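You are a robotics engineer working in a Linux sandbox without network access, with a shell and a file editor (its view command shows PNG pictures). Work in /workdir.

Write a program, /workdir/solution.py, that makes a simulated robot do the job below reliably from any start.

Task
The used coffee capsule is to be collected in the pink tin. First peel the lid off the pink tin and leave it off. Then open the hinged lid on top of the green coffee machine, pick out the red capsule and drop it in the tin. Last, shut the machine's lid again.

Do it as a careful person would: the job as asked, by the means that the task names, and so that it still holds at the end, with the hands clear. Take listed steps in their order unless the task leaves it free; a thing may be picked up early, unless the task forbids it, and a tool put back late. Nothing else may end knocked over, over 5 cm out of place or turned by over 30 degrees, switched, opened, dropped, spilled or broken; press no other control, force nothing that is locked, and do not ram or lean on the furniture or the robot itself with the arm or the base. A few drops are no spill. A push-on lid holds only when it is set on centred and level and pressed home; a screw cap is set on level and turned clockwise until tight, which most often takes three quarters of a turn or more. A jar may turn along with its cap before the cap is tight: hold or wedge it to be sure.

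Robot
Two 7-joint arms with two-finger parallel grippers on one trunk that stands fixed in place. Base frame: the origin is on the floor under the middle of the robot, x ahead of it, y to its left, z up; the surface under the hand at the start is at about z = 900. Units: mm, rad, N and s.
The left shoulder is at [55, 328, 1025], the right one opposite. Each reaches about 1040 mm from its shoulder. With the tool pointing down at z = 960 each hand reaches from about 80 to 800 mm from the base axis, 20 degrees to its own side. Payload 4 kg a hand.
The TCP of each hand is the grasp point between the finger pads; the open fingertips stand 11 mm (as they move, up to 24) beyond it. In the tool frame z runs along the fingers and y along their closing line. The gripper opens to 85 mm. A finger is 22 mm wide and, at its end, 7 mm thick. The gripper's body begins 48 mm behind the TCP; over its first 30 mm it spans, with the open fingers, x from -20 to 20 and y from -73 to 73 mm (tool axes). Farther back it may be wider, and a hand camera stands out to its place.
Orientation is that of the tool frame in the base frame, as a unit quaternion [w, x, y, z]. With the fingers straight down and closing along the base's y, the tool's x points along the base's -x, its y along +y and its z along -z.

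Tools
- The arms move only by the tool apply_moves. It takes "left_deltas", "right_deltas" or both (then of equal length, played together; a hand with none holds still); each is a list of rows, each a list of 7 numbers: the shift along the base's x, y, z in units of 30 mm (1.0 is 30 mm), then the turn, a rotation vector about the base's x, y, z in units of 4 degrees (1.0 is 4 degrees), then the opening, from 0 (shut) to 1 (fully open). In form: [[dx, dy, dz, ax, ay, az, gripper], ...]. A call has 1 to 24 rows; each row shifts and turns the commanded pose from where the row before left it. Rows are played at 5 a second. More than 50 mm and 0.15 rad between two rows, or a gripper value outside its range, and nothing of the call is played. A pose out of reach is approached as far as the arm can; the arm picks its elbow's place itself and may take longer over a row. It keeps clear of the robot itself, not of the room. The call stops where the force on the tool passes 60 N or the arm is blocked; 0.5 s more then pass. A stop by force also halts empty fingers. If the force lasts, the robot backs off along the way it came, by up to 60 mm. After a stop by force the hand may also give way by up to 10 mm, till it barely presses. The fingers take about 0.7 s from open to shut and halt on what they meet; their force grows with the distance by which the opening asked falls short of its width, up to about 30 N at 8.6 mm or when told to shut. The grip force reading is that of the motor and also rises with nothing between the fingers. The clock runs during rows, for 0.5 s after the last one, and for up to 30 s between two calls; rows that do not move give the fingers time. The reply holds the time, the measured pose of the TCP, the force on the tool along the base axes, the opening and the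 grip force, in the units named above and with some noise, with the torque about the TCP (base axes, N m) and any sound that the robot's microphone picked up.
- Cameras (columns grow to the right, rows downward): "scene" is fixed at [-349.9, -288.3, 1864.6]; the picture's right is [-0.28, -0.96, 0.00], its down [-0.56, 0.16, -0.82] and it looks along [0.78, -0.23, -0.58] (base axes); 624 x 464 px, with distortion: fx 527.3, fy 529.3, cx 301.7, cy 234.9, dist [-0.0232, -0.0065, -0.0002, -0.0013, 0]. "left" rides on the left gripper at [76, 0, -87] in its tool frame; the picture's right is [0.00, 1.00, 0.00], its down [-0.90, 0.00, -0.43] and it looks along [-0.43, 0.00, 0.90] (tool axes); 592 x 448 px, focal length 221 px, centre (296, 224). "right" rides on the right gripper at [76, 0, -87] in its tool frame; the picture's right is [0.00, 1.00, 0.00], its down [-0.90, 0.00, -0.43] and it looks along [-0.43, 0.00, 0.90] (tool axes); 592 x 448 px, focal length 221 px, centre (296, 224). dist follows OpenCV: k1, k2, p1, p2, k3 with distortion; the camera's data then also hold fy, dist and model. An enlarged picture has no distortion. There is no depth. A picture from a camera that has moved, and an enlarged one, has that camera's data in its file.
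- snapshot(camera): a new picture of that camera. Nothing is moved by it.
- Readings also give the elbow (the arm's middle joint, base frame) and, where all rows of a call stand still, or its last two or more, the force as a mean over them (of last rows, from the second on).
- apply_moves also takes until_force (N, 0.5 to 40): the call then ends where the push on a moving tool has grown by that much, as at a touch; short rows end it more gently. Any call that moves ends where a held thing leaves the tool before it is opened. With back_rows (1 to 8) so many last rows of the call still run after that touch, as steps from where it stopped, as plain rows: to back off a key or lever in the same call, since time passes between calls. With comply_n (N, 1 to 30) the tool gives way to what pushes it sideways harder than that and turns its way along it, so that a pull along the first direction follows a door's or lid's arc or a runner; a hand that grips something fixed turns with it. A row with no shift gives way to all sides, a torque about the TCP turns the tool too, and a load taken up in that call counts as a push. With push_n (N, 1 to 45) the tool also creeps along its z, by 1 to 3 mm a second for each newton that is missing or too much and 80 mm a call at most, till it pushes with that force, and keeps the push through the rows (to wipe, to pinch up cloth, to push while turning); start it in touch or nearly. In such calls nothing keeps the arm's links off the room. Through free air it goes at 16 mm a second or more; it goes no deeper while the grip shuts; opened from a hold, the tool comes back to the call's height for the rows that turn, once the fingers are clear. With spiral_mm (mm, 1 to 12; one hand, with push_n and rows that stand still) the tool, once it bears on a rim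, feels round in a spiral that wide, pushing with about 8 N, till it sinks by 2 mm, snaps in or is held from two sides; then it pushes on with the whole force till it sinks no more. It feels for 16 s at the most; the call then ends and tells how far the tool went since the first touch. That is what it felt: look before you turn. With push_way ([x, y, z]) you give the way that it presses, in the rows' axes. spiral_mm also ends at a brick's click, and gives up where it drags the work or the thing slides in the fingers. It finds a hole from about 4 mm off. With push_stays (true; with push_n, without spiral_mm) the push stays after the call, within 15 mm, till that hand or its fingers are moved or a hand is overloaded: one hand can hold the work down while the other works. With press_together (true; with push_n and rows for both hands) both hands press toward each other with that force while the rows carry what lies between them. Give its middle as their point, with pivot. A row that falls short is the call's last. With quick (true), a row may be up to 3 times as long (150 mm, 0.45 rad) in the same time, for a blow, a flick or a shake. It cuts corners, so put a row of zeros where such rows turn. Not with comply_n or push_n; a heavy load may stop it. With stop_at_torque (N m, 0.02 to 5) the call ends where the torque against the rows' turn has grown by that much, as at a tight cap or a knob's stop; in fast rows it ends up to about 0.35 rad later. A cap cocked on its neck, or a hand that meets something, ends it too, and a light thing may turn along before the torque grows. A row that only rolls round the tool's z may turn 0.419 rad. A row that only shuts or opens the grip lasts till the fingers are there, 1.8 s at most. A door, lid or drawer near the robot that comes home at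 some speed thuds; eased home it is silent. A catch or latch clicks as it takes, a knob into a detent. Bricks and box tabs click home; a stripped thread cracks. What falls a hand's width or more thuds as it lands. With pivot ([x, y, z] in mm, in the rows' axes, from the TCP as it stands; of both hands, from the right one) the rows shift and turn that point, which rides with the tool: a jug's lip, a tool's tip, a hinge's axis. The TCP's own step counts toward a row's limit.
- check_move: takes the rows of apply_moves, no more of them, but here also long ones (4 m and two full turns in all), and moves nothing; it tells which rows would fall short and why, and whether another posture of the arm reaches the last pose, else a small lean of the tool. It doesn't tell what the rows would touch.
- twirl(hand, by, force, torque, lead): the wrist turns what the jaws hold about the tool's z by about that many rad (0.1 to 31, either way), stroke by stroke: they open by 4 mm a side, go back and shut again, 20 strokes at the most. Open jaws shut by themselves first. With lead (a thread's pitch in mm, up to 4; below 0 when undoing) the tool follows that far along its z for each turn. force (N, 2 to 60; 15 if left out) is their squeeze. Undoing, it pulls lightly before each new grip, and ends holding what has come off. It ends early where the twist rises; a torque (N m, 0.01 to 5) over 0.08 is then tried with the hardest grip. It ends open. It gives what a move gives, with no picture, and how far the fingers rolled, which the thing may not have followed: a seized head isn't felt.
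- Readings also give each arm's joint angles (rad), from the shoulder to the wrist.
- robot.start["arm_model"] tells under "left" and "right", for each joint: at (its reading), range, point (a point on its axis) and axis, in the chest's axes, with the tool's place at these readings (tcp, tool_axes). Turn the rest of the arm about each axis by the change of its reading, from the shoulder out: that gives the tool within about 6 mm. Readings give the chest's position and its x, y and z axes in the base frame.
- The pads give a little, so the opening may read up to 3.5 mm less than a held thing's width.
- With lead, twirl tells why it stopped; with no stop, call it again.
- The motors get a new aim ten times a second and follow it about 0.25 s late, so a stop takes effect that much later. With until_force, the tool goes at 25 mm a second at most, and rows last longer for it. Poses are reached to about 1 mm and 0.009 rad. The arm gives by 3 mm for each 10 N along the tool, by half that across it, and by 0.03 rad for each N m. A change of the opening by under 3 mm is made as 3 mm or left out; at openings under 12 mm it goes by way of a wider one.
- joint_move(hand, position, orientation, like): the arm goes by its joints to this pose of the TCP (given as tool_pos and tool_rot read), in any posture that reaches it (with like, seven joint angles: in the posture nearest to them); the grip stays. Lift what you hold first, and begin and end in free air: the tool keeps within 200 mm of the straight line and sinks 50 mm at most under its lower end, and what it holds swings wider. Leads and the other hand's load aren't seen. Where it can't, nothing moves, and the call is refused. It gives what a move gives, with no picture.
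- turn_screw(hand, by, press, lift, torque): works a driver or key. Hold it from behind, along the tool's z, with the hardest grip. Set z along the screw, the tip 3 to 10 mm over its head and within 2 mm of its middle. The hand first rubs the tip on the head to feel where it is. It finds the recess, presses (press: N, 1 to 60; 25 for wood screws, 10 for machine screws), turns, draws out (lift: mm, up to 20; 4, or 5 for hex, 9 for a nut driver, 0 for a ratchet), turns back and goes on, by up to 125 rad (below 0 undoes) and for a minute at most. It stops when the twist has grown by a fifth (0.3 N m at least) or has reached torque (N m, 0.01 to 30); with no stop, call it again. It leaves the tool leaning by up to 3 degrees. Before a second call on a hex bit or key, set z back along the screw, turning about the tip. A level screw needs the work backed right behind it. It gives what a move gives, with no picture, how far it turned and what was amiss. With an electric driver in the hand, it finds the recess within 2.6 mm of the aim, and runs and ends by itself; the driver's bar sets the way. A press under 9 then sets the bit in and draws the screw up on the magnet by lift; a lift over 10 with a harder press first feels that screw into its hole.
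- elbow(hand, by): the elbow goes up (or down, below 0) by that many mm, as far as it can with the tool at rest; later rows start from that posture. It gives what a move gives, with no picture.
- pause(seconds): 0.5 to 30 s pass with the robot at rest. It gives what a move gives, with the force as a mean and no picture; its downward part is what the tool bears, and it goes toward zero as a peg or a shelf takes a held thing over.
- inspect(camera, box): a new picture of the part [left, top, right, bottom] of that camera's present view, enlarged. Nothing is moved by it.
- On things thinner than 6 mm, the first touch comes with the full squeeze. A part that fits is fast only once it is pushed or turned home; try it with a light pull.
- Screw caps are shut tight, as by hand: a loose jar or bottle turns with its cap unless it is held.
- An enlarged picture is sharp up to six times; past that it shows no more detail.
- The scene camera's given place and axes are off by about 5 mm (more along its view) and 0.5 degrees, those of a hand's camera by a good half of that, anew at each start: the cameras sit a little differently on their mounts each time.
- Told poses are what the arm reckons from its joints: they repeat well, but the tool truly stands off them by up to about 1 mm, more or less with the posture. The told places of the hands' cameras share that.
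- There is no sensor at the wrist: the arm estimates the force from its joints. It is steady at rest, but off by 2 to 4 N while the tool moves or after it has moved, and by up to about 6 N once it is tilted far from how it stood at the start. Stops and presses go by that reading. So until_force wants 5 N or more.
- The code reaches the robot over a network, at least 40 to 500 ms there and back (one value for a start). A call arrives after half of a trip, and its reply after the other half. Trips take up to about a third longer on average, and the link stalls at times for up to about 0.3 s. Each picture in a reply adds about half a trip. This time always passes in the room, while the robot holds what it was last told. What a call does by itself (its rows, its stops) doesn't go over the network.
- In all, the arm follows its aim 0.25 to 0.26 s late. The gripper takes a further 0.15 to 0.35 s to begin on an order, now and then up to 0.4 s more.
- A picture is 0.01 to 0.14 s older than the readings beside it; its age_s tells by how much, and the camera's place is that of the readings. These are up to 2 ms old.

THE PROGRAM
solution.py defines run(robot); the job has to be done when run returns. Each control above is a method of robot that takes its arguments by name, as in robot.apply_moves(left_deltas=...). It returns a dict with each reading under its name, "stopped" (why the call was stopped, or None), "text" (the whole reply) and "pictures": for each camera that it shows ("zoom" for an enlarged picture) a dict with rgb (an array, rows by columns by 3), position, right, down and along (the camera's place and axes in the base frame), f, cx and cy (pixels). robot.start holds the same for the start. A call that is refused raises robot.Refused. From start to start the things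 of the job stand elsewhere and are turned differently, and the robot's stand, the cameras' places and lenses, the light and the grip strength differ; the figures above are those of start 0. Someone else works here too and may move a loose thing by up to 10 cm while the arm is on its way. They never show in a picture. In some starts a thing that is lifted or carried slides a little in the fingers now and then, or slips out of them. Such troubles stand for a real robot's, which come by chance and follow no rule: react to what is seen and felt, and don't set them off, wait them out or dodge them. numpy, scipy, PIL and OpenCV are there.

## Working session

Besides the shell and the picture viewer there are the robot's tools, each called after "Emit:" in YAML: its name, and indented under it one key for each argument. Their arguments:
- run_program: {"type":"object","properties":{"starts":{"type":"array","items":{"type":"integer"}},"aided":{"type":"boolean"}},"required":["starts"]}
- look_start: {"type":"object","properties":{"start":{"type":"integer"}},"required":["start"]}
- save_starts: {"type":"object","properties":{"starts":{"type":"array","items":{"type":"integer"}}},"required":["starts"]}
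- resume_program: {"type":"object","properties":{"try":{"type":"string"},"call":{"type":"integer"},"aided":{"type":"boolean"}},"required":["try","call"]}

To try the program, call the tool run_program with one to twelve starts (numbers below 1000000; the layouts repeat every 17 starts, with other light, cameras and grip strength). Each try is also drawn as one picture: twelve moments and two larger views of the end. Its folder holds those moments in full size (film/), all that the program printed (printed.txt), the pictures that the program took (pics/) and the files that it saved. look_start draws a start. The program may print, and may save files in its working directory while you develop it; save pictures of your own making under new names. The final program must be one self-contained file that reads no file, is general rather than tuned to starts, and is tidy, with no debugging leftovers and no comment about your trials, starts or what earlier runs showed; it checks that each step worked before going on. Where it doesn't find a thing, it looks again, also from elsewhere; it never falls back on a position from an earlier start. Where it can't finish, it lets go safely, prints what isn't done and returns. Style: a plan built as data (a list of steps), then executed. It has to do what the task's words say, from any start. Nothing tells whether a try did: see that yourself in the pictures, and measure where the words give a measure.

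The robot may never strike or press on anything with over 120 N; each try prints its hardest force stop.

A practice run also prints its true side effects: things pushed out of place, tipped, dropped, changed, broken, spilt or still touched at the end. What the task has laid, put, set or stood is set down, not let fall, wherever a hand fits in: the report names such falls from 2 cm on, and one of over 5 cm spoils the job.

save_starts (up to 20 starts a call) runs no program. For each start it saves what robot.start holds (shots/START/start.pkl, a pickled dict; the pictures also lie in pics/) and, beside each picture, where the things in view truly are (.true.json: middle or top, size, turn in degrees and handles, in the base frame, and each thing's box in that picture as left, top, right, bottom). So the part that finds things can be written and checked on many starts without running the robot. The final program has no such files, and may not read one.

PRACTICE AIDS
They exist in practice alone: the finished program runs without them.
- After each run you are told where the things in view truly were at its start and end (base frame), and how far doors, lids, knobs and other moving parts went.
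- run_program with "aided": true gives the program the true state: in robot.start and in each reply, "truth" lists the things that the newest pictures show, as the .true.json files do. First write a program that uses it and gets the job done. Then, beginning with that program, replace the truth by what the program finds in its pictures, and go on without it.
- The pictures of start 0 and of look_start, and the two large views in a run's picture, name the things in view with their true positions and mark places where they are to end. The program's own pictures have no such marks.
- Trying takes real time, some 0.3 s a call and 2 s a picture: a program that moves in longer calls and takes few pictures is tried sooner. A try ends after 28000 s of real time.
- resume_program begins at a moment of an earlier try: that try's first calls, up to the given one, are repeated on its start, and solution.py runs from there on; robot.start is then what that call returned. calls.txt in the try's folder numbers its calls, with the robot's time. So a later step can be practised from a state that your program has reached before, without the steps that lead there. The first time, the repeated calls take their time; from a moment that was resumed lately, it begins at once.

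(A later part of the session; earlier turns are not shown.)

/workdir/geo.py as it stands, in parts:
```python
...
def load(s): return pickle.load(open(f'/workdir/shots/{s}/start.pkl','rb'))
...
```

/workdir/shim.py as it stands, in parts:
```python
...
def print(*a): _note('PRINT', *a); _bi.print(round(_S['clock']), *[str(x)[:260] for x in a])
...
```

Emit:
run_program:
  starts: [17,21,28]
  aided: true

```text
start 17: the program ran to its end; ended at 166 s after 88 calls; force stops 0; side effects: none; picture: runs/017_start17/film.png
truly, at the start (base frame, mm): tea tin middle [313.0, -572.0, 956.0], turned -69.0 degrees; capsule lid middle [777.0, -532.0, 1113.0], turned to -0.0 degrees (shut 0.0, open 95.0); lid middle [313.0, -572.0, 1007.0], turned -69.0 degrees; waste knob middle [518.0, 229.0, 908.0], turned to -0.0 degrees (shut 0.0, open 70.0)
truly, at the end (base frame, mm): tea tin middle [325.0, -577.0, 956.0], turned -69.0 degrees; capsule lid middle [777.0, -532.0, 1113.0], turned to -0.0 degrees (shut 0.0, open 95.0); cup stand middle [739.0, -492.0, 920.0], turned -137.0 degrees; waste knob middle [518.0, 229.0, 908.0], turned to -0.0 degrees (shut 0.0, open 70.0); kitchen roll middle [917.0, -437.0, 1040.0], turned -90.0 degrees; large cup button middle [854.0, -633.0, 1130.0], slid to -0.0 (shut 0.0, open 2.0); small cup button middle [872.0, -616.0, 1130.0], slid to -0.0 (shut 0.0, open 2.0); coffee machine middle [835.0, -595.0, 1014.0], turned -137.0 degrees; lid middle [467.0, -488.0, 909.0], turned -70.0 degrees; small white pot middle [761.0, -562.0, 1445.0], turned -90.0 degrees; charger cord middle [964.0, -504.0, 1079.0]; slatted wooden block middle [953.0, -283.0, 1031.0], turned -91.0 degrees; kitchen roll holder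 middle [917.0, -437.0, 1064.0], turned -104.0 degrees; small cream jug middle [868.0, -540.0, 1455.0], turned -118.0 degrees; frother lid middle [739.0, -770.0, 1080.0], turned -152.0 degrees; frother button middle [716.0, -725.0, 954.0], slid to -0.0 (shut 0.0, open 2.0)
truly, parts that move: capsule lid turns from 0 (shut) to 95 (open) degrees: -0 at the start, -0 to 95 on the way, -0 at the end; waste knob turns from 0 (shut) to 70 (open) degrees: -0 at the start, -0 to -0 on the way, -0 at the end; frother button slides from 0 (shut) to 2 (open) mm: -0 at the start, -0 to -0 on the way, -0 at the end; tap spout turns from -15 (shut) to 95 (open) degrees: 0 at the start, 0 to 0 on the way, 0 at the end; large cup button slides from 0 (shut) to 2 (open) mm: -0 at the start, -0 to -0 on the way, -0 at the end; small cup button slides from 0 (shut) to 2 (open) mm: -0 at the start, -0 to -0 on the way, -0 at the end
166 Done: the capsule is in the open tin and the machine's lid is shut.

start 21: the program ran to its end; ended at 230 s after 116 calls; force stops 0; side effects: none; picture: runs/017_start21/film.png
truly, at the start (base frame, mm): tea tin middle [-11.0, -721.0, 956.0], turned 9.0 degrees; capsule lid middle [208.0, -961.0, 1113.0], turned to -0.0 degrees (shut 0.0, open 95.0); waste knob middle [564.0, -240.0, 908.0], turned to -0.0 degrees (shut 0.0, open 70.0); tap spout middle [739.0, -480.0, 1148.0], turned to 0.0 degrees (shut -15.0, open 95.0); tap temperature collar middle [738.0, -512.0, 963.0], turned to -0.0 degrees (shut -30.0, open 45.0); sink plug middle [527.0, -366.0, 752.0], turned -135.0 degrees
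truly, at the end (base frame, mm): tea tin middle [-11.0, -723.0, 956.0], turned 8.0 degrees; capsule lid middle [207.0, -1014.0, 1194.0], turned to 95.0 degrees (shut 0.0, open 95.0);  coffee capsule middle [209.0, -931.0, 1085.0], turned 133.0 degrees; small white pot middle [176.0, -971.0, 1445.0], turned -135.0 degrees; honey jar middle [105.0, -974.0, 1471.0], turned 170.0 degrees; sweetener box middle [217.0, -1008.0, 1451.0], turned 150.0 degrees; ristretto coffee capsule middle [217.0, -1008.0, 1482.0], turned -135.0 degrees; honey jar lid middle [105.0, -974.0, 1506.0], turned 170.0 degrees; rusk tin middle [1.0, -920.0, 1524.0], turned 171.0 degrees; lid middle [268.0, -687.0, 909.0], turned -22.0 degrees; small cream jug middle [267.0, -1031.0, 1455.0], turned -163.0 degrees; tea box middle [149.0, -1065.0, 1467.0], turned 150.0 degrees; kitchen roll middle [375.0, -993.0, 1040.0], turned -135.0 degrees; cup stand middle [210.0, -906.0, 920.0], turned 178.0 degrees
truly, parts that move: capsule lid turns from 0 (shut) to 95 (open) degrees: -0 at the start, -0 to 95 on the way, 95 at the end; waste knob turns from 0 (shut) to 70 (open) degrees: -0 at the start, -0 to -0 on the way, -0 at the end; tap spout turns from -15 (shut) to 95 (open) degrees: 0 at the start, 0 to 0 on the way, 0 at the end; tap temperature collar turns from -30 (shut) to 45 (open) degrees: -0 at the start, -0 to -0 on the way, -0 at the end; tap lever turns from 0 (shut) to 30 (open) degrees: 0 at the start, 0 to 0 on the way, 0 at the end; frother button slides from 0 (shut) to 2 (open) mm: -0 at the start, -0 to -0 on the way, -0 at the end; small cup button slides from 0 (shut) to 2 (open) mm: -0 at the start, -0 to -0 on the way, -0 at the end; large cup button slides from 0 (shut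) to 2 (open) mm: -0 at the start, -0 to -0 on the way, -0 at the end
158 Could not pick the capsule: stopped in row 1 (right hand): the held thing left the tool; the commanded pose is now the measured one
169 Could not find the capsule: the capsule is not in the tin
184 Could not find the capsule: the capsule is not in the tin
200 Could not find the capsule: the capsule is not in the tin
209 Could not find the capsule: the right hand fell short of its aim
213 Could not measure the machine: the right hand fell short of its aim
217 Could not measure the machine: the right hand fell short of its aim
221 Could not measure the machine: the right hand fell short of its aim
224 Could not measure the machine: the right hand fell short of its aim
228 Could not measure the machine: the right hand fell short of its aim
230 Not done: measure the machine; open the machine's lid; find the capsule; pick the capsule; drop the capsule in the tin; see that the capsule is in the tin; look at the open machine; shut the machine's lid; draw the right hand back

start 28: the program ran to its end; ended at 156 s after 85 calls; force stops 0; side effects: none; picture: runs/017_start28/film.png
truly, at the start (base frame, mm): tea tin middle [388.0, -465.0, 956.0], turned -173.0 degrees; capsule lid middle [777.0, -532.0, 1113.0], turned to -0.0 degrees (shut 0.0, open 95.0); lid middle [388.0, -465.0, 1007.0], turned -173.0 degrees; waste knob middle [518.0, 229.0, 908.0], turned to -0.0 degrees (shut 0.0, open 70.0); teacup middle [370.0, -707.0, 931.0], turned -154.0 degrees
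truly, at the end (base frame, mm): tea tin middle [387.0, -467.0, 956.0], turned -174.0 degrees; capsule lid middle [777.0, -532.0, 1113.0], turned to -0.0 degrees (shut 0.0, open 95.0); cup stand middle [739.0, -492.0, 920.0], turned -137.0 degrees; waste knob middle [518.0, 229.0, 908.0], turned to -0.0 degrees (shut 0.0, open 70.0); kitchen roll middle [917.0, -437.0, 1040.0], turned -90.0 degrees; large cup button middle [854.0, -633.0, 1130.0], slid to -0.0 (shut 0.0, open 2.0); small cup button middle [872.0, -616.0, 1130.0], slid to -0.0 (shut 0.0, open 2.0); coffee machine middle [835.0, -595.0, 1014.0], turned -137.0 degrees; small white pot middle [761.0, -562.0, 1445.0], turned -90.0 degrees; charger cord middle [964.0, -504.0, 1079.0]; slatted wooden block middle [953.0, -283.0, 1031.0], turned -91.0 degrees; sweetener box middle [816.0, -559.0, 1451.0], turned -165.0 degrees; honey jar middle [713.0, -615.0, 1471.0], turned -145.0 degrees; small cream jug middle [868.0, -540.0, 1455.0], turned -118.0 degrees; ristretto coffee capsule middle [816.0, -559.0, 1482.0], turned -90.0 degrees; kitchen roll holder middle [917.0, -437.0, 1064.0], turned -104.0 degrees
truly, parts that move: capsule lid turns from 0 (shut) to 95 (open) degrees: -0 at the start, -0 to 94.8 on the way, -0 at the end; waste knob turns from 0 (shut) to 70 (open) degrees: -0 at the start, -0 to -0 on the way, -0 at the end; frother button slides from 0 (shut) to 2 (open) mm: -0 at the start, -0 to -0 on the way, -0 at the end; tap spout turns from -15 (shut) to 95 (open) degrees: 0 at the start, 0 to 0 on the way, 0 at the end; small cup button slides from 0 (shut) to 2 (open) mm: -0 at the start, -0 to -0 on the way, -0 at the end; large cup button slides from 0 (shut) to 2 (open) mm: -0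 at the start, -0 to -0 on the way, -0 at the end
156 Done: the capsule is in the open tin and the machine's lid is shut.
```

```bash
cd /workdir; sed -n '/STEP open the machine/,$p' runs/017_start21/log.txt | cut -c1-260 | head -90; grep -E "STEP|cpu|look" runs/017_start17/log.txt | cut -c1-200 | head -30
```

```text
STEP open the machine's lid
  63 r 129.3 [ 213.3 -822.6 1113.3] F [ 1.2 -1.5  2. ] w 47.3 q [-1.3  0.2 -0.5  2.4  2.2  1.1 -2.6] el [  85. -424. 1434.]  
  64 r 130.8 [ 211.2 -852.  1107.4] F [ 0.  -1.2  1.2] w 47.3 q [-1.3  0.3 -0.4  2.3  2.3  1.1 -2.7] el [  87. -446. 1428.]  
  65 r 132.5 [ 211.4 -874.5 1103.6] F [ 0.3 -0.5  1.8] w 47.3 q [-1.3  0.3 -0.4  2.3  2.3  1.1 -2.7] el [  89. -463. 1423.]  
  66 r 134.4 [ 211.2 -874.2 1103.8] F [-0.8 -0.3  1.7] w 23.5 q [-1.3  0.3 -0.4  2.3  2.3  1.1 -2.7] el [  89. -463. 1423.]  
  67 r 140.0 [ 207.6 -997.9 1270.5] F [ -1.3  -1.5 -10.7] w 23.5 q [-1.4  0.3 -0.3  1.7  1.9  0.5 -1.9] el [  75. -433. 1433.]  
  68 r 141.6 [ 208.3 -997.  1275.2] F [ 1.2 -0.5  2.2] w 47.5 q [-1.4  0.2 -0.3  1.7  1.9  0.5 -1.9] el [  75. -432. 1433.]  
  69 r 143.4 [ 210.5 -927.8 1286.1] F [ 1.2 -1.3 -0.8] w 47.5 q [-1.3  0.1 -0.3  1.8  1.8  0.6 -1.9] el [  64. -370. 1444.]  
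  cpu 0.0 tin (array([  -9.8, -722.5]), np.float64(8.6)) side 270 machine (array([  207.5, -1024.8]), array([88.5, 92.2])) glow 0.16
STEP find the capsule
  70 r 145.2 [ 212.6 -844.7 1200.3] F [ 1.  -1.3  0.9] w 47.5 q [-1.2  0.  -0.3  2.2  2.1  0.8 -2.3] el [  60. -348. 1445.]  
  71 r 146.8 [ 211.9 -875.  1112.4] F [ 0.1 -1.2  0.8] w 47.5 q [-1.3  0.4 -0.4  2.3  2.4  1.2 -2.7] el [  96. -474. 1419.]  
  look 14 find_capsule [('tea tin', [-11.0, -723.0, 956.0], 8.0, 0), ('lid', [268.0, -687.0, 909.0], -22.0, 0), (' coffee capsule', [208.0, -975.0, 1085.0], -135.0, 0), ('capsule lid', [207.0, -1014.0, 1194.0], 94.8, None)]
  cpu 0.0 tin (array([  -9.8, -722.5]), np.float64(8.6)) side 270 machine (array([  207.5, -1024.8]), array([88.5, 92.2])) glow 0.16
STEP pick the capsule
  73 r 151.6 [ 208.8 -962.9 1103.9] F [ 0.3 -0.8  1.2] w 47.5 q [-1.4  0.5 -0.3  2.1  2.5  1.  -2.7] el [  95. -525. 1396.]  
  74 r 154.0 [ 208.7 -962.  1098.9] F [-0.1 -0.9  2.6] w 48.0 q [-1.4  0.5 -0.3  2.1  2.5  1.1 -2.7] el [  96. -532. 1392.] stopped in row 8 (right hand): the force on the tool changed by as much as was asked; the commanded pose now lies on the row's line, as 
  75 r 155.8 [ 208.9 -962.2 1099.2] F [ 0.5 -1.2  2.6] w 47.5 q [-1.4  0.5 -0.3  2.1  2.5  1.1 -2.7] el [  95. -529. 1394.] stopped in row 5 (right hand): the force on the tool changed by as much as was asked; the commanded pose now lies on the row's line, as 
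  76 r 156.8 [ 208.9 -962.2 1099.2] F [ 0.6 -1.2  2.7] w 47.5 q [-1.4  0.5 -0.3  2.1  2.5  1.1 -2.7] el [  95. -529. 1394.]  
  77 r 158.3 [ 209.4 -961.7 1099.9] F [0.6 0.  2. ] w 25.7 q [-1.4  0.5 -0.3  2.1  2.5  1.1 -2.7] el [  95. -528. 1395.] stopped in row 1 (right hand): the held thing left the tool; the commanded pose is now the measured one 
  cpu 0.0 tin (array([  -9.8, -722.5]), np.float64(8.6)) side 270 machine (array([  207.5, -1024.8]), array([88.5, 92.2])) glow 0.16
PRINT Could not pick the capsule: stopped in row 1 (right hand): the held thing left the tool; the commanded pose is now the measured one
  78 r 160.5 [ 211.4 -887.1 1108.3] F [ 0.6 -0.6  1. ] w 0.0 q [-1.3  0.4 -0.4  2.3  2.4  1.2 -2.7] el [  96. -483. 1415.] stopped in row 7 (right hand): the held thing left the tool; the commanded pose is now the measured one 
STEP find the capsule
  79 r 162.3 [ 212.4 -845.3 1200.2] F [ 0.9 -1.3  0.4] w 47.3 q [-1.3  0.  -0.4  2.2  2.1  0.8 -2.3] el [  59. -349. 1445.]  
  80 r 163.9 [ 211.3 -874.5 1112. ] F [ 0.4 -1.3  1.5] w 47.3 q [-1.3  0.4 -0.4  2.3  2.4  1.2 -2.7] el [  98. -472. 1419.]  
  look 15 find_capsule [('tea tin', [-11.0, -723.0, 956.0], 8.0, 0), ('lid', [268.0, -687.0, 909.0], -22.0, 0), (' coffee capsule', [209.0, -931.0, 1085.0], 133.0, 180), ('capsule lid', [207.0, -1014.0, 1194.0], 95.0, None)]
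  82 r 168.7 [  -2.3 -677.9 1074.5] F [ 0.9 -0.6 -0.3] w 47.3 q [-1.1 -0.2  0.6  2.   0.2  1.  -0.2] el [  17. -268. 1439.]  
  look 16 sight_tin [('tea tin', [-11.0, -723.0, 956.0], 8.0, 0), ('lid', [268.0, -687.0, 909.0], -22.0, 0), (' coffee capsule', [209.0, -931.0, 1085.0], 133.0, 180), ('capsule lid', [207.0, -1014.0, 1194.0], 95.0, None)]
  cpu 0.6 tin (array([  -9.9, -723. ]), np.float64(8.0)) side 270 machine (array([  207.5, -1024.8]), array([88.5, 92.2])) glow 0.16
PRINT Could not find the capsule: the capsule is not in the tin
  84 r 171.3 [  -2.4 -678.  1074.6] F [ 1.  -0.8 -0.4] w 71.3 q [-1.1 -0.2  0.6  2.   0.2  1.  -0.2] el [  17. -268. 1439.]  
  85 r 172.3 [  -2.4 -678.  1074.6] F [ 1.  -0.7 -0.4] w 71.3 q [-1.1 -0.2  0.6  2.   0.2  1.  -0.2] el [  17. -268. 1439.]  
STEP measure the machine
  86 r 175.2 [ 214.1 -765.2 1219.1] F [ 0.5 -0.8  1.2] w 85.2 q [-1.3 -0.2 -0.5  2.1  1.3  0.7 -1.6] el [  33. -249. 1437.]  
  look 17 measure_machine [('tea tin', [-11.0, -723.0, 956.0], 8.0, 0), ('lid', [268.0, -687.0, 909.0], -22.0, 0), (' coffee capsule', [209.0, -931.0, 1085.0], 133.0, 180), ('capsule lid', [207.0, -1014.0, 1194.0], 95.0, None)]
  cpu 0.4 tin (array([  -9.9, -723. ]), np.float64(8.0)) side 270 machine (array([  207.5, -1024.8]), array([88.5, 92.2])) glow 0.16
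STEP find the capsule
  88 r 177.8 [ 212.6 -845.2 1199.7] F [ 1.1 -0.5  1. ] w 47.3 q [-1.4  0.1 -0.5  2.2  2.1  0.8 -2.3] el [  57. -352. 1445.]  
  89 r 179.4 [ 211.1 -875.6 1111.7] F [-0.1 -0.3  1.1] w 47.3 q [-1.4  0.4 -0.5  2.3  2.4  1.2 -2.7] el [  82. -487. 1415.]  
  look 18 find_capsule [('tea tin', [-11.0, -723.0, 956.0], 8.0, 0), ('lid', [268.0, -687.0, 909.0], -22.0, 0), (' coffee capsule', [209.0, -931.0, 1085.0], 133.0, 180), ('capsule lid', [207.0, -1014.0, 1194.0], 95.0, None)]
  91 r 184.3 [  -2.2 -679.4 1074.4] F [-0.5 -0.7  0.6] w 85.2 q [-1.1 -0.2  0.5  2.   0.1  1.  -0.2] el [  26. -271. 1440.]  
  look 19 sight_tin [('tea tin', [-11.0, -723.0, 956.0], 8.0, 0), ('lid', [268.0, -687.0, 909.0], -22.0, 0), (' coffee capsule', [209.0, -931.0, 1085.0], 133.0, 180), ('capsule lid', [207.0, -1014.0, 1194.0], 95.0, None)]
  cpu 0.6 tin (array([ -10., -723.]), np.float64(8.0)) side 270 machine (array([  207.5, -1024.8]), array([88.5, 92.2])) glow 0.16
PRINT Could not find the capsule: the capsule is not in the tin
  93 r 186.3 [  -2.5 -679.8 1074.3] F [-0.7 -0.5  0.6] w 85.2 q [-1.1 -0.2  0.5  2.   0.1  1.  -0.2] el [  26. -271. 1440.]  
STEP measure the machine
  94 r 189.8 [ 212.2 -765.8 1219.4] F [ 0.4 -1.2 -0.1] w 85.2 q [-1.7 -0.3 -0.7  2.1  1.1  0.5 -1.5] el [  69. -219. 1431.]  
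  look 20 measure_machine [('tea tin', [-11.0, -723.0, 956.0], 8.0, 0), ('lid', [268.0, -687.0, 909.0], -22.0, 0), (' coffee capsule', [209.0, -931.0, 1085.0], 133.0, 180), ('capsule lid', [207.0, -1014.0, 1194.0], 95.0, None)]
  cpu 0.5 tin (array([ -10., -723.]), np.float64(8.0)) side 270 machine (array([  207.5, -1024.8]), array([88.5, 92.2])) glow 0.16
STEP find the capsule
  96 r 192.6 [ 210.7 -846.3 1199.5] F [ 0.4 -0.9  0.2] w 47.3 q [-1.8  0.1 -0.9  2.2  2.1  0.8 -2.3] el [  43. -362. 1444.]  
  97 r 194.9 [ 210.9 -875.3 1111.1] F [ 0.7 -1.3  1.3] w 47.3 q [-1.6  0.5 -0.9  2.3  2.4  1.3 -2.5] el [  38. -523. 1398.]  
  look 21 find_capsule [('tea tin', [-11.0, -723.0, 956.0], 8.0, 0), ('lid', [268.0, -687.0, 909.0], -22.0, 0), (' coffee capsule', [209.0, -931.0, 1085.0], 133.0, 180), ('capsule lid', [207.0, -1014.0, 1194.0], 95.0, None)]
  99 r 200.1 [  -2.9 -679.7 1074.1] F [ 0.  -0.9 -0.1] w 85.2 q [-1.4 -0.1  0.3  2.   0.1  1.  -0.1] el [  45. -272. 1441.]  
  look 22 sight_tin [('tea tin', [-11.0, -723.0, 956.0], 8.0, 0), ('lid', [268.0, -687.0, 909.0], -22.0, 0), (' coffee capsule', [209.0, -931.0, 1085.0], 133.0, 180), ('capsule lid', [207.0, -1014.0, 1194.0], 95.0, None)]
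  cpu 0.6 tin (array([  -9.8, -722.5]), np.float64(8.5)) side 270 machine (array([  207.5, -1024.8]), array([88.5, 92.2])) glow 0.16
PRINT Could not find the capsule: the capsule is not in the tin
  101 r 202.1 [  -3.2 -679.8 1073.8] F [ 0.  -1.1 -0.2] w 85.2 q [-1.4 -0.1  0.3  2.   0.1  1.  -0.1] el [  45. -273. 1441.]  
STEP measure the machine
  102 r 204.9 [ 213.3 -765.8 1218.8] F [-0.1 -0.4  0.5] w 85.2 q [-2.  -0.3 -0.9  2.1  1.   0.4 -1.3] el [ 107. -199. 1422.]  
  look 23 measure_machine [('tea tin', [-11.0, -723.0, 956.0], 8.0, 0), ('lid', [268.0, -687.0, 909.0], -22.0, 0), (' coffee capsule', [209.0, -931.0, 1085.0], 133.0, 180), ('capsule lid', [207.0, -1014.0, 1194.0], 95.0, None)]
  cpu 0.4 tin (array([  -9.8, -722.5]), np.float64(8.5)) side 270 machine (array([  207.5, -1024.8]), array([88.5, 92.2])) glow 0.16
STEP find the capsule
  104 r 207.6 [ 210.2 -846.1 1198.6] F [-0.1 -1.3  1.5] w 47.3 q [-3.  -0.8 -1.2  2.2  0.9 -0.5 -1.6] el [ 367. -269. 1307.]  
  105 r 209.2 [ 210.  -858.7 1159.7] F [ 0.7 -1.1  1.8] w 47.3 q [-3.1 -0.7 -1.4  2.2  0.3 -0.5 -1. ] el [ 348. -296. 1330.]  
  cpu 0.0 tin (array([  -9.8, -722.5]), np.float64(8.5)) side 270 machine (array([  207.5, -1024.8]), array([88.5, 92.2])) glow 0.16
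PRINT Could not find the capsule: the right hand fell short of its aim
  106 r 211.4 [ 212.4 -779.  1167.9] F [ 0.2 -2.   0.2] w 47.3 q [-2.7 -0.8 -1.2  2.4  0.3 -0.4 -1. ] el [ 322. -198. 1327.]  
STEP measure the machine
  107 r 213.3 [ 213.4 -748.7 1267.3] F [-1.2 -0.7  1.1] w 85.2 q [-2.  -0.4 -0.8  1.9  0.3  0.5 -0.7] el [ 130. -166. 1406.]  
  cpu 0.0 tin (array([  -9.8, -722.5]), np.float64(8.5)) side 270 machine (array([  207.5, -1024.8]), array([88.5, 92.2])) glow 0.16
PRINT Could not measure the machine: the right hand fell short of its aim
  108 r 215.5 [ 215.3 -674.  1298.3] F [ 0.5 -1.7  0.7] w 85.2 q [-1.8 -0.6 -0.6  1.9  0.2  0.7 -0.6] el [ 107. -103. 1376.]  
STEP measure the machine
  109 r 217.0 [ 212.6 -748.2 1267.7] F [1.6 0.4 0.6] w 85.2 q [-2.  -0.4 -0.8  1.9  0.3  0.5 -0.7] el [ 128. -166. 1406.]  
  cpu 0.0 tin (array([  -9.8, -722.5]), np.float64(8.5)) side 270 machine (array([  207.5, -1024.8]), array([88.5, 92.2])) glow 0.16
PRINT Could not measure the machine: the right hand fell short of its aim
  110 r 219.2 [ 214.9 -674.7 1298. ] F [ 0.4 -2.2  0.8] w 85.2 q [-1.8 -0.6 -0.6  1.9  0.2  0.7 -0.6] el [ 108. -103. 1376.]  
STEP measure the machine
  111 r 220.6 [ 213.1 -749.2 1267.7] F [ 0.4 -1.7  0.9] w 85.2 q [-2.  -0.4 -0.8  1.9  0.3  0.5 -0.7] el [ 129. -166. 1406.]  
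  cpu 0.0 tin (array([  -9.8, -722.5]), np.float64(8.5)) side 270 machine (array([  207.5, -1024.8]), array([88.5, 92.2])) glow 0.16
PRINT Could not measure the machine: the right hand fell short of its aim
  112 r 222.8 [ 215.2 -674.1 1298.6] F [-0.3 -1.1  0.1] w 85.2 q [-1.8 -0.6 -0.6  1.9  0.2  0.7 -0.6] el [ 106. -104. 1377.]  
STEP measure the machine
  113 r 224.2 [ 213.2 -748.2 1268.3] F [-0.5  0.2  0.3] w 85.2 q [-2.  -0.4 -0.8  1.9  0.3  0.5 -0.7] el [ 127. -166. 1407.]  
  cpu 0.0 tin (array([  -9.8, -722.5]), np.float64(8.5)) side 270 machine (array([  207.5, -1024.8]), array([88.5, 92.2])) glow 0.16
PRINT Could not measure the machine: the right hand fell short of its aim
  114 r 226.5 [ 214.7 -673.9 1298.3] F [-2.2 -0.8  0.5] w 85.2 q [-1.8 -0.6 -0.6  1.9  0.2  0.7 -0.6] el [ 108. -103. 1376.]  
STEP measure the machine
STEP find the coffee machine
  look 0 find_machine [('tea tin', [313.0, -572.0, 956.0], -69.0, 0), ('lid', [313.0, -572.0, 1007.0], -69.0, 0), ('capsule lid', [777.0, -532.0, 1113.0], -0.0, None)]
  cpu 0.9 tin None side 0 machine (array([ 827.9, -582.1]), array([-225.,    0.])) glow 0.0
STEP find the tin
  look 1 sweep [('tea tin', [313.0, -572.0, 956.0], -69.0, 0), ('lid', [313.0, -572.0, 1007.0], -69.0, 0), ('capsule lid', [777.0, -532.0, 1113.0], -0.0, None)]
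  look 2 sweep [('tea tin', [313.0, -572.0, 956.0], -69.0, 0), ('lid', [313.0, -572.0, 1007.0], -69.0, 0), ('capsule lid', [777.0, -532.0, 1113.0], -0.0, None)]
  look 3 sweep [('tea tin', [313.0, -572.0, 956.0], -69.0, 0), ('lid', [313.0, -572.0, 1007.0], -69.0, 0), ('capsule lid', [777.0, -532.0, 1113.0], -0.0, None)]
  look 4 sweep [('tea tin', [313.0, -572.0, 956.0], -69.0, 0), ('lid', [313.0, -572.0, 1007.0], -69.0, 0), ('capsule lid', [777.0, -532.0, 1113.0], -0.0, None)]
  look 5 sweep [('tea tin', [313.0, -572.0, 956.0], -69.0, 0), ('lid', [313.0, -572.0, 1007.0], -69.0, 0), ('capsule lid', [777.0, -532.0, 1113.0], -0.0, None)]
  look 6 sweep [('tea tin', [313.0, -572.0, 956.0], -69.0, 0), ('lid', [313.0, -572.0, 1007.0], -69.0, 0), ('capsule lid', [777.0, -532.0, 1113.0], -0.0, None)]
  look 7 sight_tin [('tea tin', [313.0, -572.0, 956.0], -69.0, 0), ('lid', [313.0, -572.0, 1007.0], -69.0, 0), ('capsule lid', [777.0, -532.0, 1113.0], -0.0, None)]
  cpu 2.6 tin (array([ 312.9, -572.4]), np.float64(19.5)) side 0 machine (array([ 827.9, -582.1]), array([-225.,    0.])) glow 0.0
STEP look at the tin
  look 8 sight_tin [('tea tin', [313.0, -572.0, 956.0], -69.0, 0), ('lid', [313.0, -572.0, 1007.0], -69.0, 0), ('capsule lid', [777.0, -532.0, 1113.0], -0.0, None)]
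  cpu 0.4 tin (array([ 313.2, -571.9]), np.float64(20.2)) side 0 machine (array([ 827.9, -582.1]), array([-225.,    0.])) glow 0.0
STEP take the tin to where both hands reach it
  look 9 hover_over_tin [('tea tin', [313.0, -572.0, 956.0], -69.0, 0), ('lid', [313.0, -572.0, 1007.0], -69.0, 0), ('capsule lid', [777.0, -532.0, 1113.0], -0.0, None)]
  cpu 0.5 tin (array([ 323.4, -577.1]), np.float64(20.2)) side 270 machine (array([ 827.9, -582.1]), array([-225.,    0.])) glow 0.0
STEP hold the tin with the left hand
  cpu 0.0 tin (array([ 323.4, -577.1]), np.float64(20.2)) side 270 machine (array([ 827.9, -582.1]), array([-225.,    0.])) glow 0.0
STEP peel the lid off the tin
  cpu 0.0 tin (array([ 323.4, -577.1]), np.float64(20.2)) side 270 machine (array([ 827.9, -582.1]), array([-225.,    0.])) glow 0.0
STEP lay the lid aside
  cpu 0.1 tin (array([ 323.4, -577.1]), np.float64(20.2)) side 270 machine (array([ 827.9, -582.1]), array([-225.,    0.])) glow 0.0
STEP see that the tin is open
  look 10 hover_over_tin [('tea tin', [323.0, -578.0, 957.0], -70.0, 0), ('lid', [467.0, -488.0, 909.0], -70.0, 0), ('capsule lid', [777.0, -532.0, 1113.0], -0.0, None)]
  cpu 0.4 tin (array([ 322.5, -577.7]), np.float64(19.3)) side 270 machine (array([ 827.9, -582.1]), array([-225.,    0.])) glow 0.0
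STEP draw the left hand back
  cpu 0.0 tin (array([ 322.5, -577.7]), np.float64(19.3)) side 270 machine (array([ 827.9, -582.1]), array([-225.,    0.])) glow 0.0
STEP see that the tin stands open
```

View /workdir/runs/017_start21/film.png

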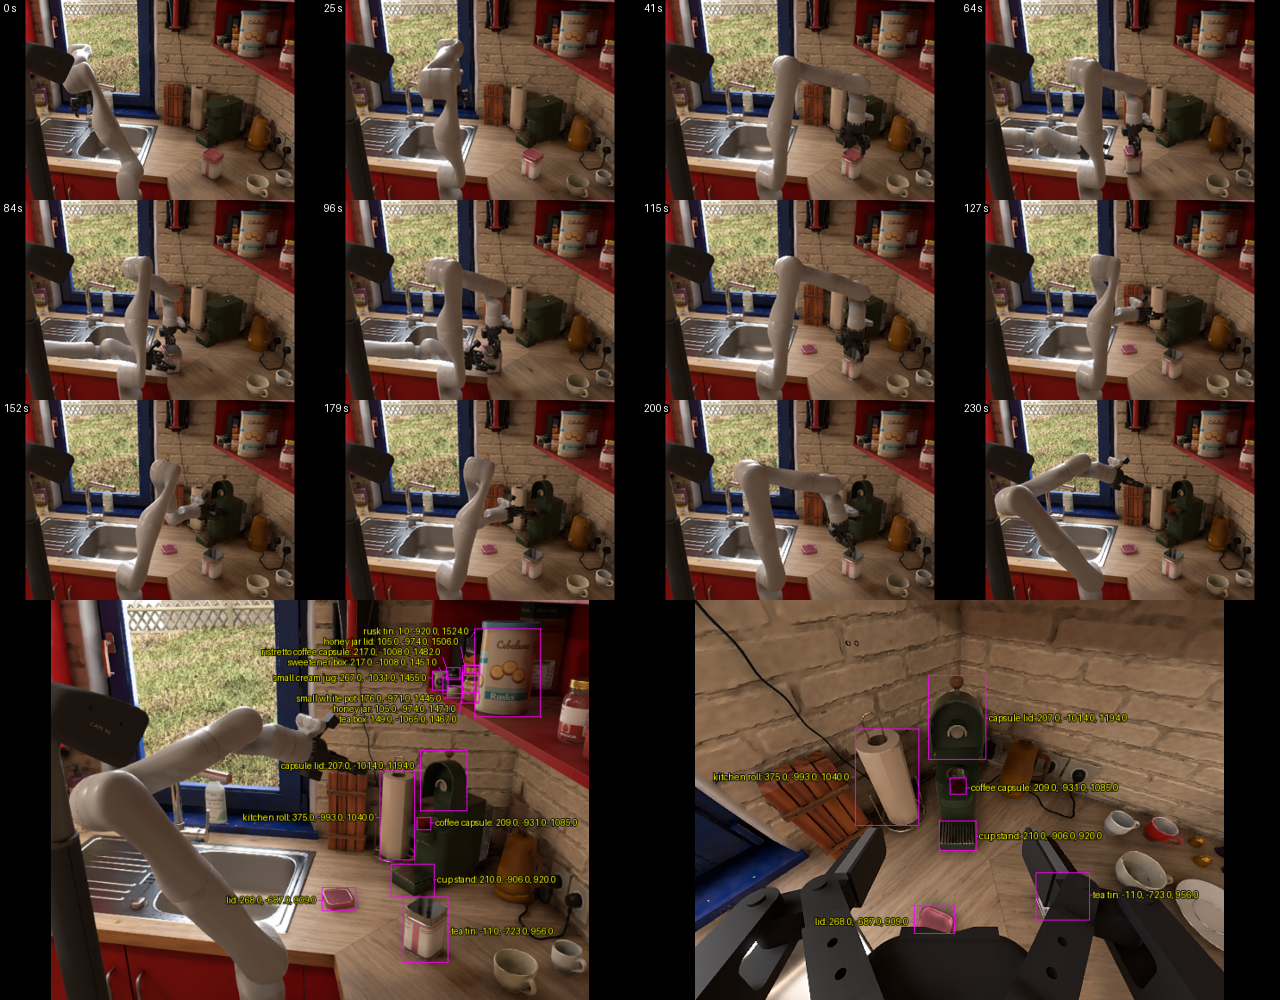

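```bash
cd /workdir && sed -n '72,80p;104,108p' runs/017_start21/calls.txt | cut -c1-700; python -c "
from geo import *
s=load(4); print(s['arm_model']['right']['range'])"; grep -h "row's line" runs/01*/log.txt runs/0*/printed.txt | cut -c1-600 | awk '{print length($0), $0}' | sort -n | tail -2; ls runs/017_start21/pics | head -30
```

```text
72 147.1 s snapshot
73 151.6 s apply_moves
74 154.0 s apply_moves
75 155.8 s apply_moves
76 156.8 s apply_moves
77 158.3 s apply_moves
78 160.5 s apply_moves
79 162.3 s apply_moves
80 163.9 s apply_moves
104 207.6 s apply_moves
105 209.2 s apply_moves
106 211.4 s apply_moves
107 213.3 s apply_moves
108 215.5 s apply_moves
[[-3.05433, 3.05433], [-2.19911, 2.19911], [-3.05433, 3.05433], [0.03491, 2.53073], [-3.05433, 3.05433], [-2.04204, 2.04204], [-3.05433, 3.05433]]
362  right t 41.7 p [350.6, -463.7, 1028.8] F [1.1, -0.4, 0.1] T [0.09, 0.2, 0.15] w 85.3 gf 0.3 q [-1.388, 0.906, -1.972, 1.826, 0.81, 1.714, 2.99] el [106.0, -655.1, 1289.0] STOP stopped in row 6 (right hand): the force on the tool changed by as much as was asked (hand on the other arm); the commanded pose now lies on the row's line, as far along as the tool got
365  right t 42.0 p [350.7, -465.9, 1028.6] F [1.2, 0.7, -0.3] T [-0.17, 0.2, 0.15] w 85.3 gf 0.2 q [-1.393, 0.908, -1.976, 1.829, 0.815, 1.712, 2.991] el [103.9, -654.9, 1288.0] STOP stopped in row 4 (right hand): the force on the tool changed by as much as was asked (hand on the other arm); the commanded pose now lies on the row's line, as far along as the tool got
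000_left.json
000_left.png
000_right.json
000_right.png
000_scene.json
000_scene.png
004_right.json
004_right.png
008_right.json
008_right.png
010_right.json
010_right.png
012_right.json
012_right.png
015_right.json
015_right.png
017_right.json
017_right.png
019_right.json
019_right.png
022_right.json
022_right.png
024_right.json
024_right.png
027_right.json
027_right.png
055_right.json
055_right.png
075_right.json
075_right.png
```

```bash
cd /workdir && cat > solution.py <<'E'
import numpy as np
def run(robot):
    def mv(rows,tag):
        r=robot.apply_moves(right_deltas=rows); s=robot.snapshot(camera='right')
        print(tag,r['clock'],r['right_tool_pos'],r['right_gripper_width'],r['right_finger_force'],r['right_wrist_force'],r['stopped'],r.get('heard'),[(t['centre'],t.get('tilt')) for t in s['truth'] if t['name']==' coffee capsule'])
    mv([[0,0,0,0,0,0,.55]],'wait')
    mv([[0,0,0,0,0,0,0]],'grip')
    mv([[0,0,0,0,0,0,0]],'again')
    mv([[0,0,.12,0,0,0,0]]*5,'lift')
    mv([[0,.5,0,0,0,0,0]]*9,'back')
E
```

```text
(no output)
```

Emit:
resume_program:
  try: "017_start21"
  call: 77
  aided: true

```text
start 21: the program ran to its end; ended at 169 s after 10 calls; force stops 0; side effects: capsule shelf red is still touched; picture: runs/018_start21/film.png
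truly, at the start (base frame, mm): tea tin middle [-11.0, -721.0, 956.0], turned 9.0 degrees; capsule lid middle [208.0, -961.0, 1113.0], turned to -0.0 degrees (shut 0.0, open 95.0); waste knob middle [564.0, -240.0, 908.0], turned to -0.0 degrees (shut 0.0, open 70.0); tap spout middle [739.0, -480.0, 1148.0], turned to 0.0 degrees (shut -15.0, open 95.0); tap temperature collar middle [738.0, -512.0, 963.0], turned to -0.0 degrees (shut -30.0, open 45.0); sink plug middle [527.0, -366.0, 752.0], turned -135.0 degrees
truly, at the end (base frame, mm): tea tin middle [-11.0, -723.0, 956.0], turned 8.0 degrees; capsule lid middle [207.0, -1014.0, 1194.0], turned to 94.8 degrees (shut 0.0, open 95.0);  coffee capsule middle [209.0, -841.0, 1103.0], turned -135.0 degrees; cup stand middle [210.0, -906.0, 920.0], turned 178.0 degrees; kitchen roll middle [375.0, -993.0, 1040.0], turned -135.0 degrees; coffee machine middle [205.0, -1046.0, 1014.0], turned 178.0 degrees; lid middle [268.0, -687.0, 909.0], turned -22.0 degrees; charger cord middle [360.0, -1073.0, 1079.0]; kitchen roll holder middle [375.0, -993.0, 1064.0], turned -149.0 degrees; slatted wooden block middle [509.0, -909.0, 1031.0], turned -136.0 degrees; frother button middle [29.0, -1054.0, 954.0], slid to -0.0 (shut 0.0, open 2.0); frother lid middle [14.0, -1102.0, 1080.0], turned 163.0 degrees; water tank middle [202.0, -1159.0, 1005.0], turned 178.0 degrees; small white pot middle [176.0, -971.0, 1445.0], turned -135.0 degrees; milk frother middle [-7.0, -1096.0, 992.0], turned 163.0 degrees; sweetener box middle [217.0, -1008.0, 1451.0], turned 150.0 degrees
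truly, parts that move: capsule lid turns from 0 (shut) to 95 (open) degrees: -0 at the start, -0 to 94.8 on the way, 94.8 at the end; waste knob turns from 0 (shut) to 70 (open) degrees: -0 at the start, -0 to -0 on the way, -0 at the end; tap spout turns from -15 (shut) to 95 (open) degrees: 0 at the start, 0 to 0 on the way, 0 at the end; tap temperature collar turns from -30 (shut) to 45 (open) degrees: -0 at the start, -0 to -0 on the way, -0 at the end; frother button slides from 0 (shut) to 2 (open) mm: -0 at the start, -0 to -0 on the way, -0 at the end
wait 160.0 [209.2, -961.5, 1099.9] 47.3 0.1 [0.3, -0.8, 0.0] None None [([209.0, -976.0, 1085.0], 0)]
grip 162.0 [209.2, -961.5, 1099.9] 25.9 29.8 [0.3, -0.8, 0.0] None None [([209.0, -976.0, 1085.0], 0)]
again 163.5 [209.2, -961.5, 1100.0] 25.9 29.9 [0.4, -0.8, 0.0] None None [([209.0, -976.0, 1085.0], 0)]
lift 165.8 [209.7, -961.8, 1117.9] 25.9 29.8 [-0.1, -1.7, -0.1] None None [([209.0, -976.0, 1104.0], 0)]
back 168.8 [209.4, -826.7, 1118.2] 25.9 30.2 [0.5, -2.4, 0.2] None None [([209.0, -841.0, 1103.0], 0)]
```

```bash
cd /workdir && cat > solution.py <<'E'
import numpy as np
def run(robot):
    def mv(rows,tag,snap=True):
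        r=robot.apply_moves(right_deltas=rows); s=robot.snapshot(camera='right') if snap else {}
        print(tag,r['clock'],r['right_tool_pos'],r['right_gripper_width'],r['right_finger_force'],r['right_wrist_force'],r['stopped'],r.get('heard'),[(t['centre'],t.get('tilt')) for t in s.get('truth',[]) if t['name']==' coffee capsule'])
    print(robot.start['clock'],robot.start['right_gripper_width'])
    mv([[0,0,0,0,0,0,0]],'grip')
    mv([[0,0,0,0,0,0,0]],'again')
    mv([[0,0,.12,0,0,0,0]]*5,'lift')
    mv([[0,.5,0,0,0,0,0]]*9,'back')
E
```

```text
(no output)
```

Emit:
resume_program:
  try: "017_start21"
  call: 76
  aided: true

```text
start 21: the program ran to its end; ended at 166 s after 8 calls; force stops 0; side effects: capsule shelf red is still touched; picture: runs/019_start21/film.png
truly, at the start (base frame, mm): tea tin middle [-11.0, -721.0, 956.0], turned 9.0 degrees; capsule lid middle [208.0, -961.0, 1113.0], turned to -0.0 degrees (shut 0.0, open 95.0); waste knob middle [564.0, -240.0, 908.0], turned to -0.0 degrees (shut 0.0, open 70.0); tap spout middle [739.0, -480.0, 1148.0], turned to 0.0 degrees (shut -15.0, open 95.0); tap temperature collar middle [738.0, -512.0, 963.0], turned to -0.0 degrees (shut -30.0, open 45.0); sink plug middle [527.0, -366.0, 752.0], turned -135.0 degrees
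truly, at the end (base frame, mm): tea tin middle [-11.0, -723.0, 956.0], turned 8.0 degrees; capsule lid middle [207.0, -1014.0, 1194.0], turned to 94.8 degrees (shut 0.0, open 95.0);  coffee capsule middle [208.0, -841.0, 1103.0], turned -135.0 degrees; cup stand middle [210.0, -906.0, 920.0], turned 178.0 degrees; kitchen roll middle [375.0, -993.0, 1040.0], turned -135.0 degrees; coffee machine middle [205.0, -1046.0, 1014.0], turned 178.0 degrees; lid middle [268.0, -687.0, 909.0], turned -22.0 degrees; charger cord middle [360.0, -1073.0, 1079.0]; kitchen roll holder middle [375.0, -993.0, 1064.0], turned -149.0 degrees; slatted wooden block middle [509.0, -909.0, 1031.0], turned -136.0 degrees; frother button middle [29.0, -1054.0, 954.0], slid to -0.0 (shut 0.0, open 2.0); frother lid middle [14.0, -1102.0, 1080.0], turned 163.0 degrees; water tank middle [202.0, -1159.0, 1005.0], turned 178.0 degrees; small white pot middle [176.0, -971.0, 1445.0], turned -135.0 degrees; milk frother middle [-7.0, -1096.0, 992.0], turned 163.0 degrees; sweetener box middle [217.0, -1008.0, 1451.0], turned 150.0 degrees
truly, parts that move: capsule lid turns from 0 (shut) to 95 (open) degrees: -0 at the start, -0 to 94.8 on the way, 94.8 at the end; waste knob turns from 0 (shut) to 70 (open) degrees: -0 at the start, -0 to -0 on the way, -0 at the end; tap spout turns from -15 (shut) to 95 (open) degrees: 0 at the start, 0 to 0 on the way, 0 at the end; tap temperature collar turns from -30 (shut) to 45 (open) degrees: -0 at the start, -0 to -0 on the way, -0 at the end; frother button slides from 0 (shut) to 2 (open) mm: -0 at the start, -0 to -0 on the way, -0 at the end
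156.8 47.5
grip 158.3 [209.4, -961.6, 1100.0] 25.7 27.1 [0.6, 0.0, 2.0] stopped in row 1 (right hand): the held thing left the tool; the commanded pose is now the measured one None [([209.0, -976.0, 1085.0], 0)]
again 159.8 [209.3, -961.6, 1100.0] 25.7 29.8 [0.3, -0.9, 0.5] None None [([209.0, -976.0, 1085.0], 1)]
lift 162.1 [209.7, -961.5, 1118.3] 25.7 29.6 [0.5, -0.9, -0.5] None None [([209.0, -976.0, 1104.0], 1)]
back 165.1 [208.5, -826.4, 1117.7] 25.7 30.5 [0.2, -2.1, 1.4] None None [([208.0, -841.0, 1103.0], 1)]
```

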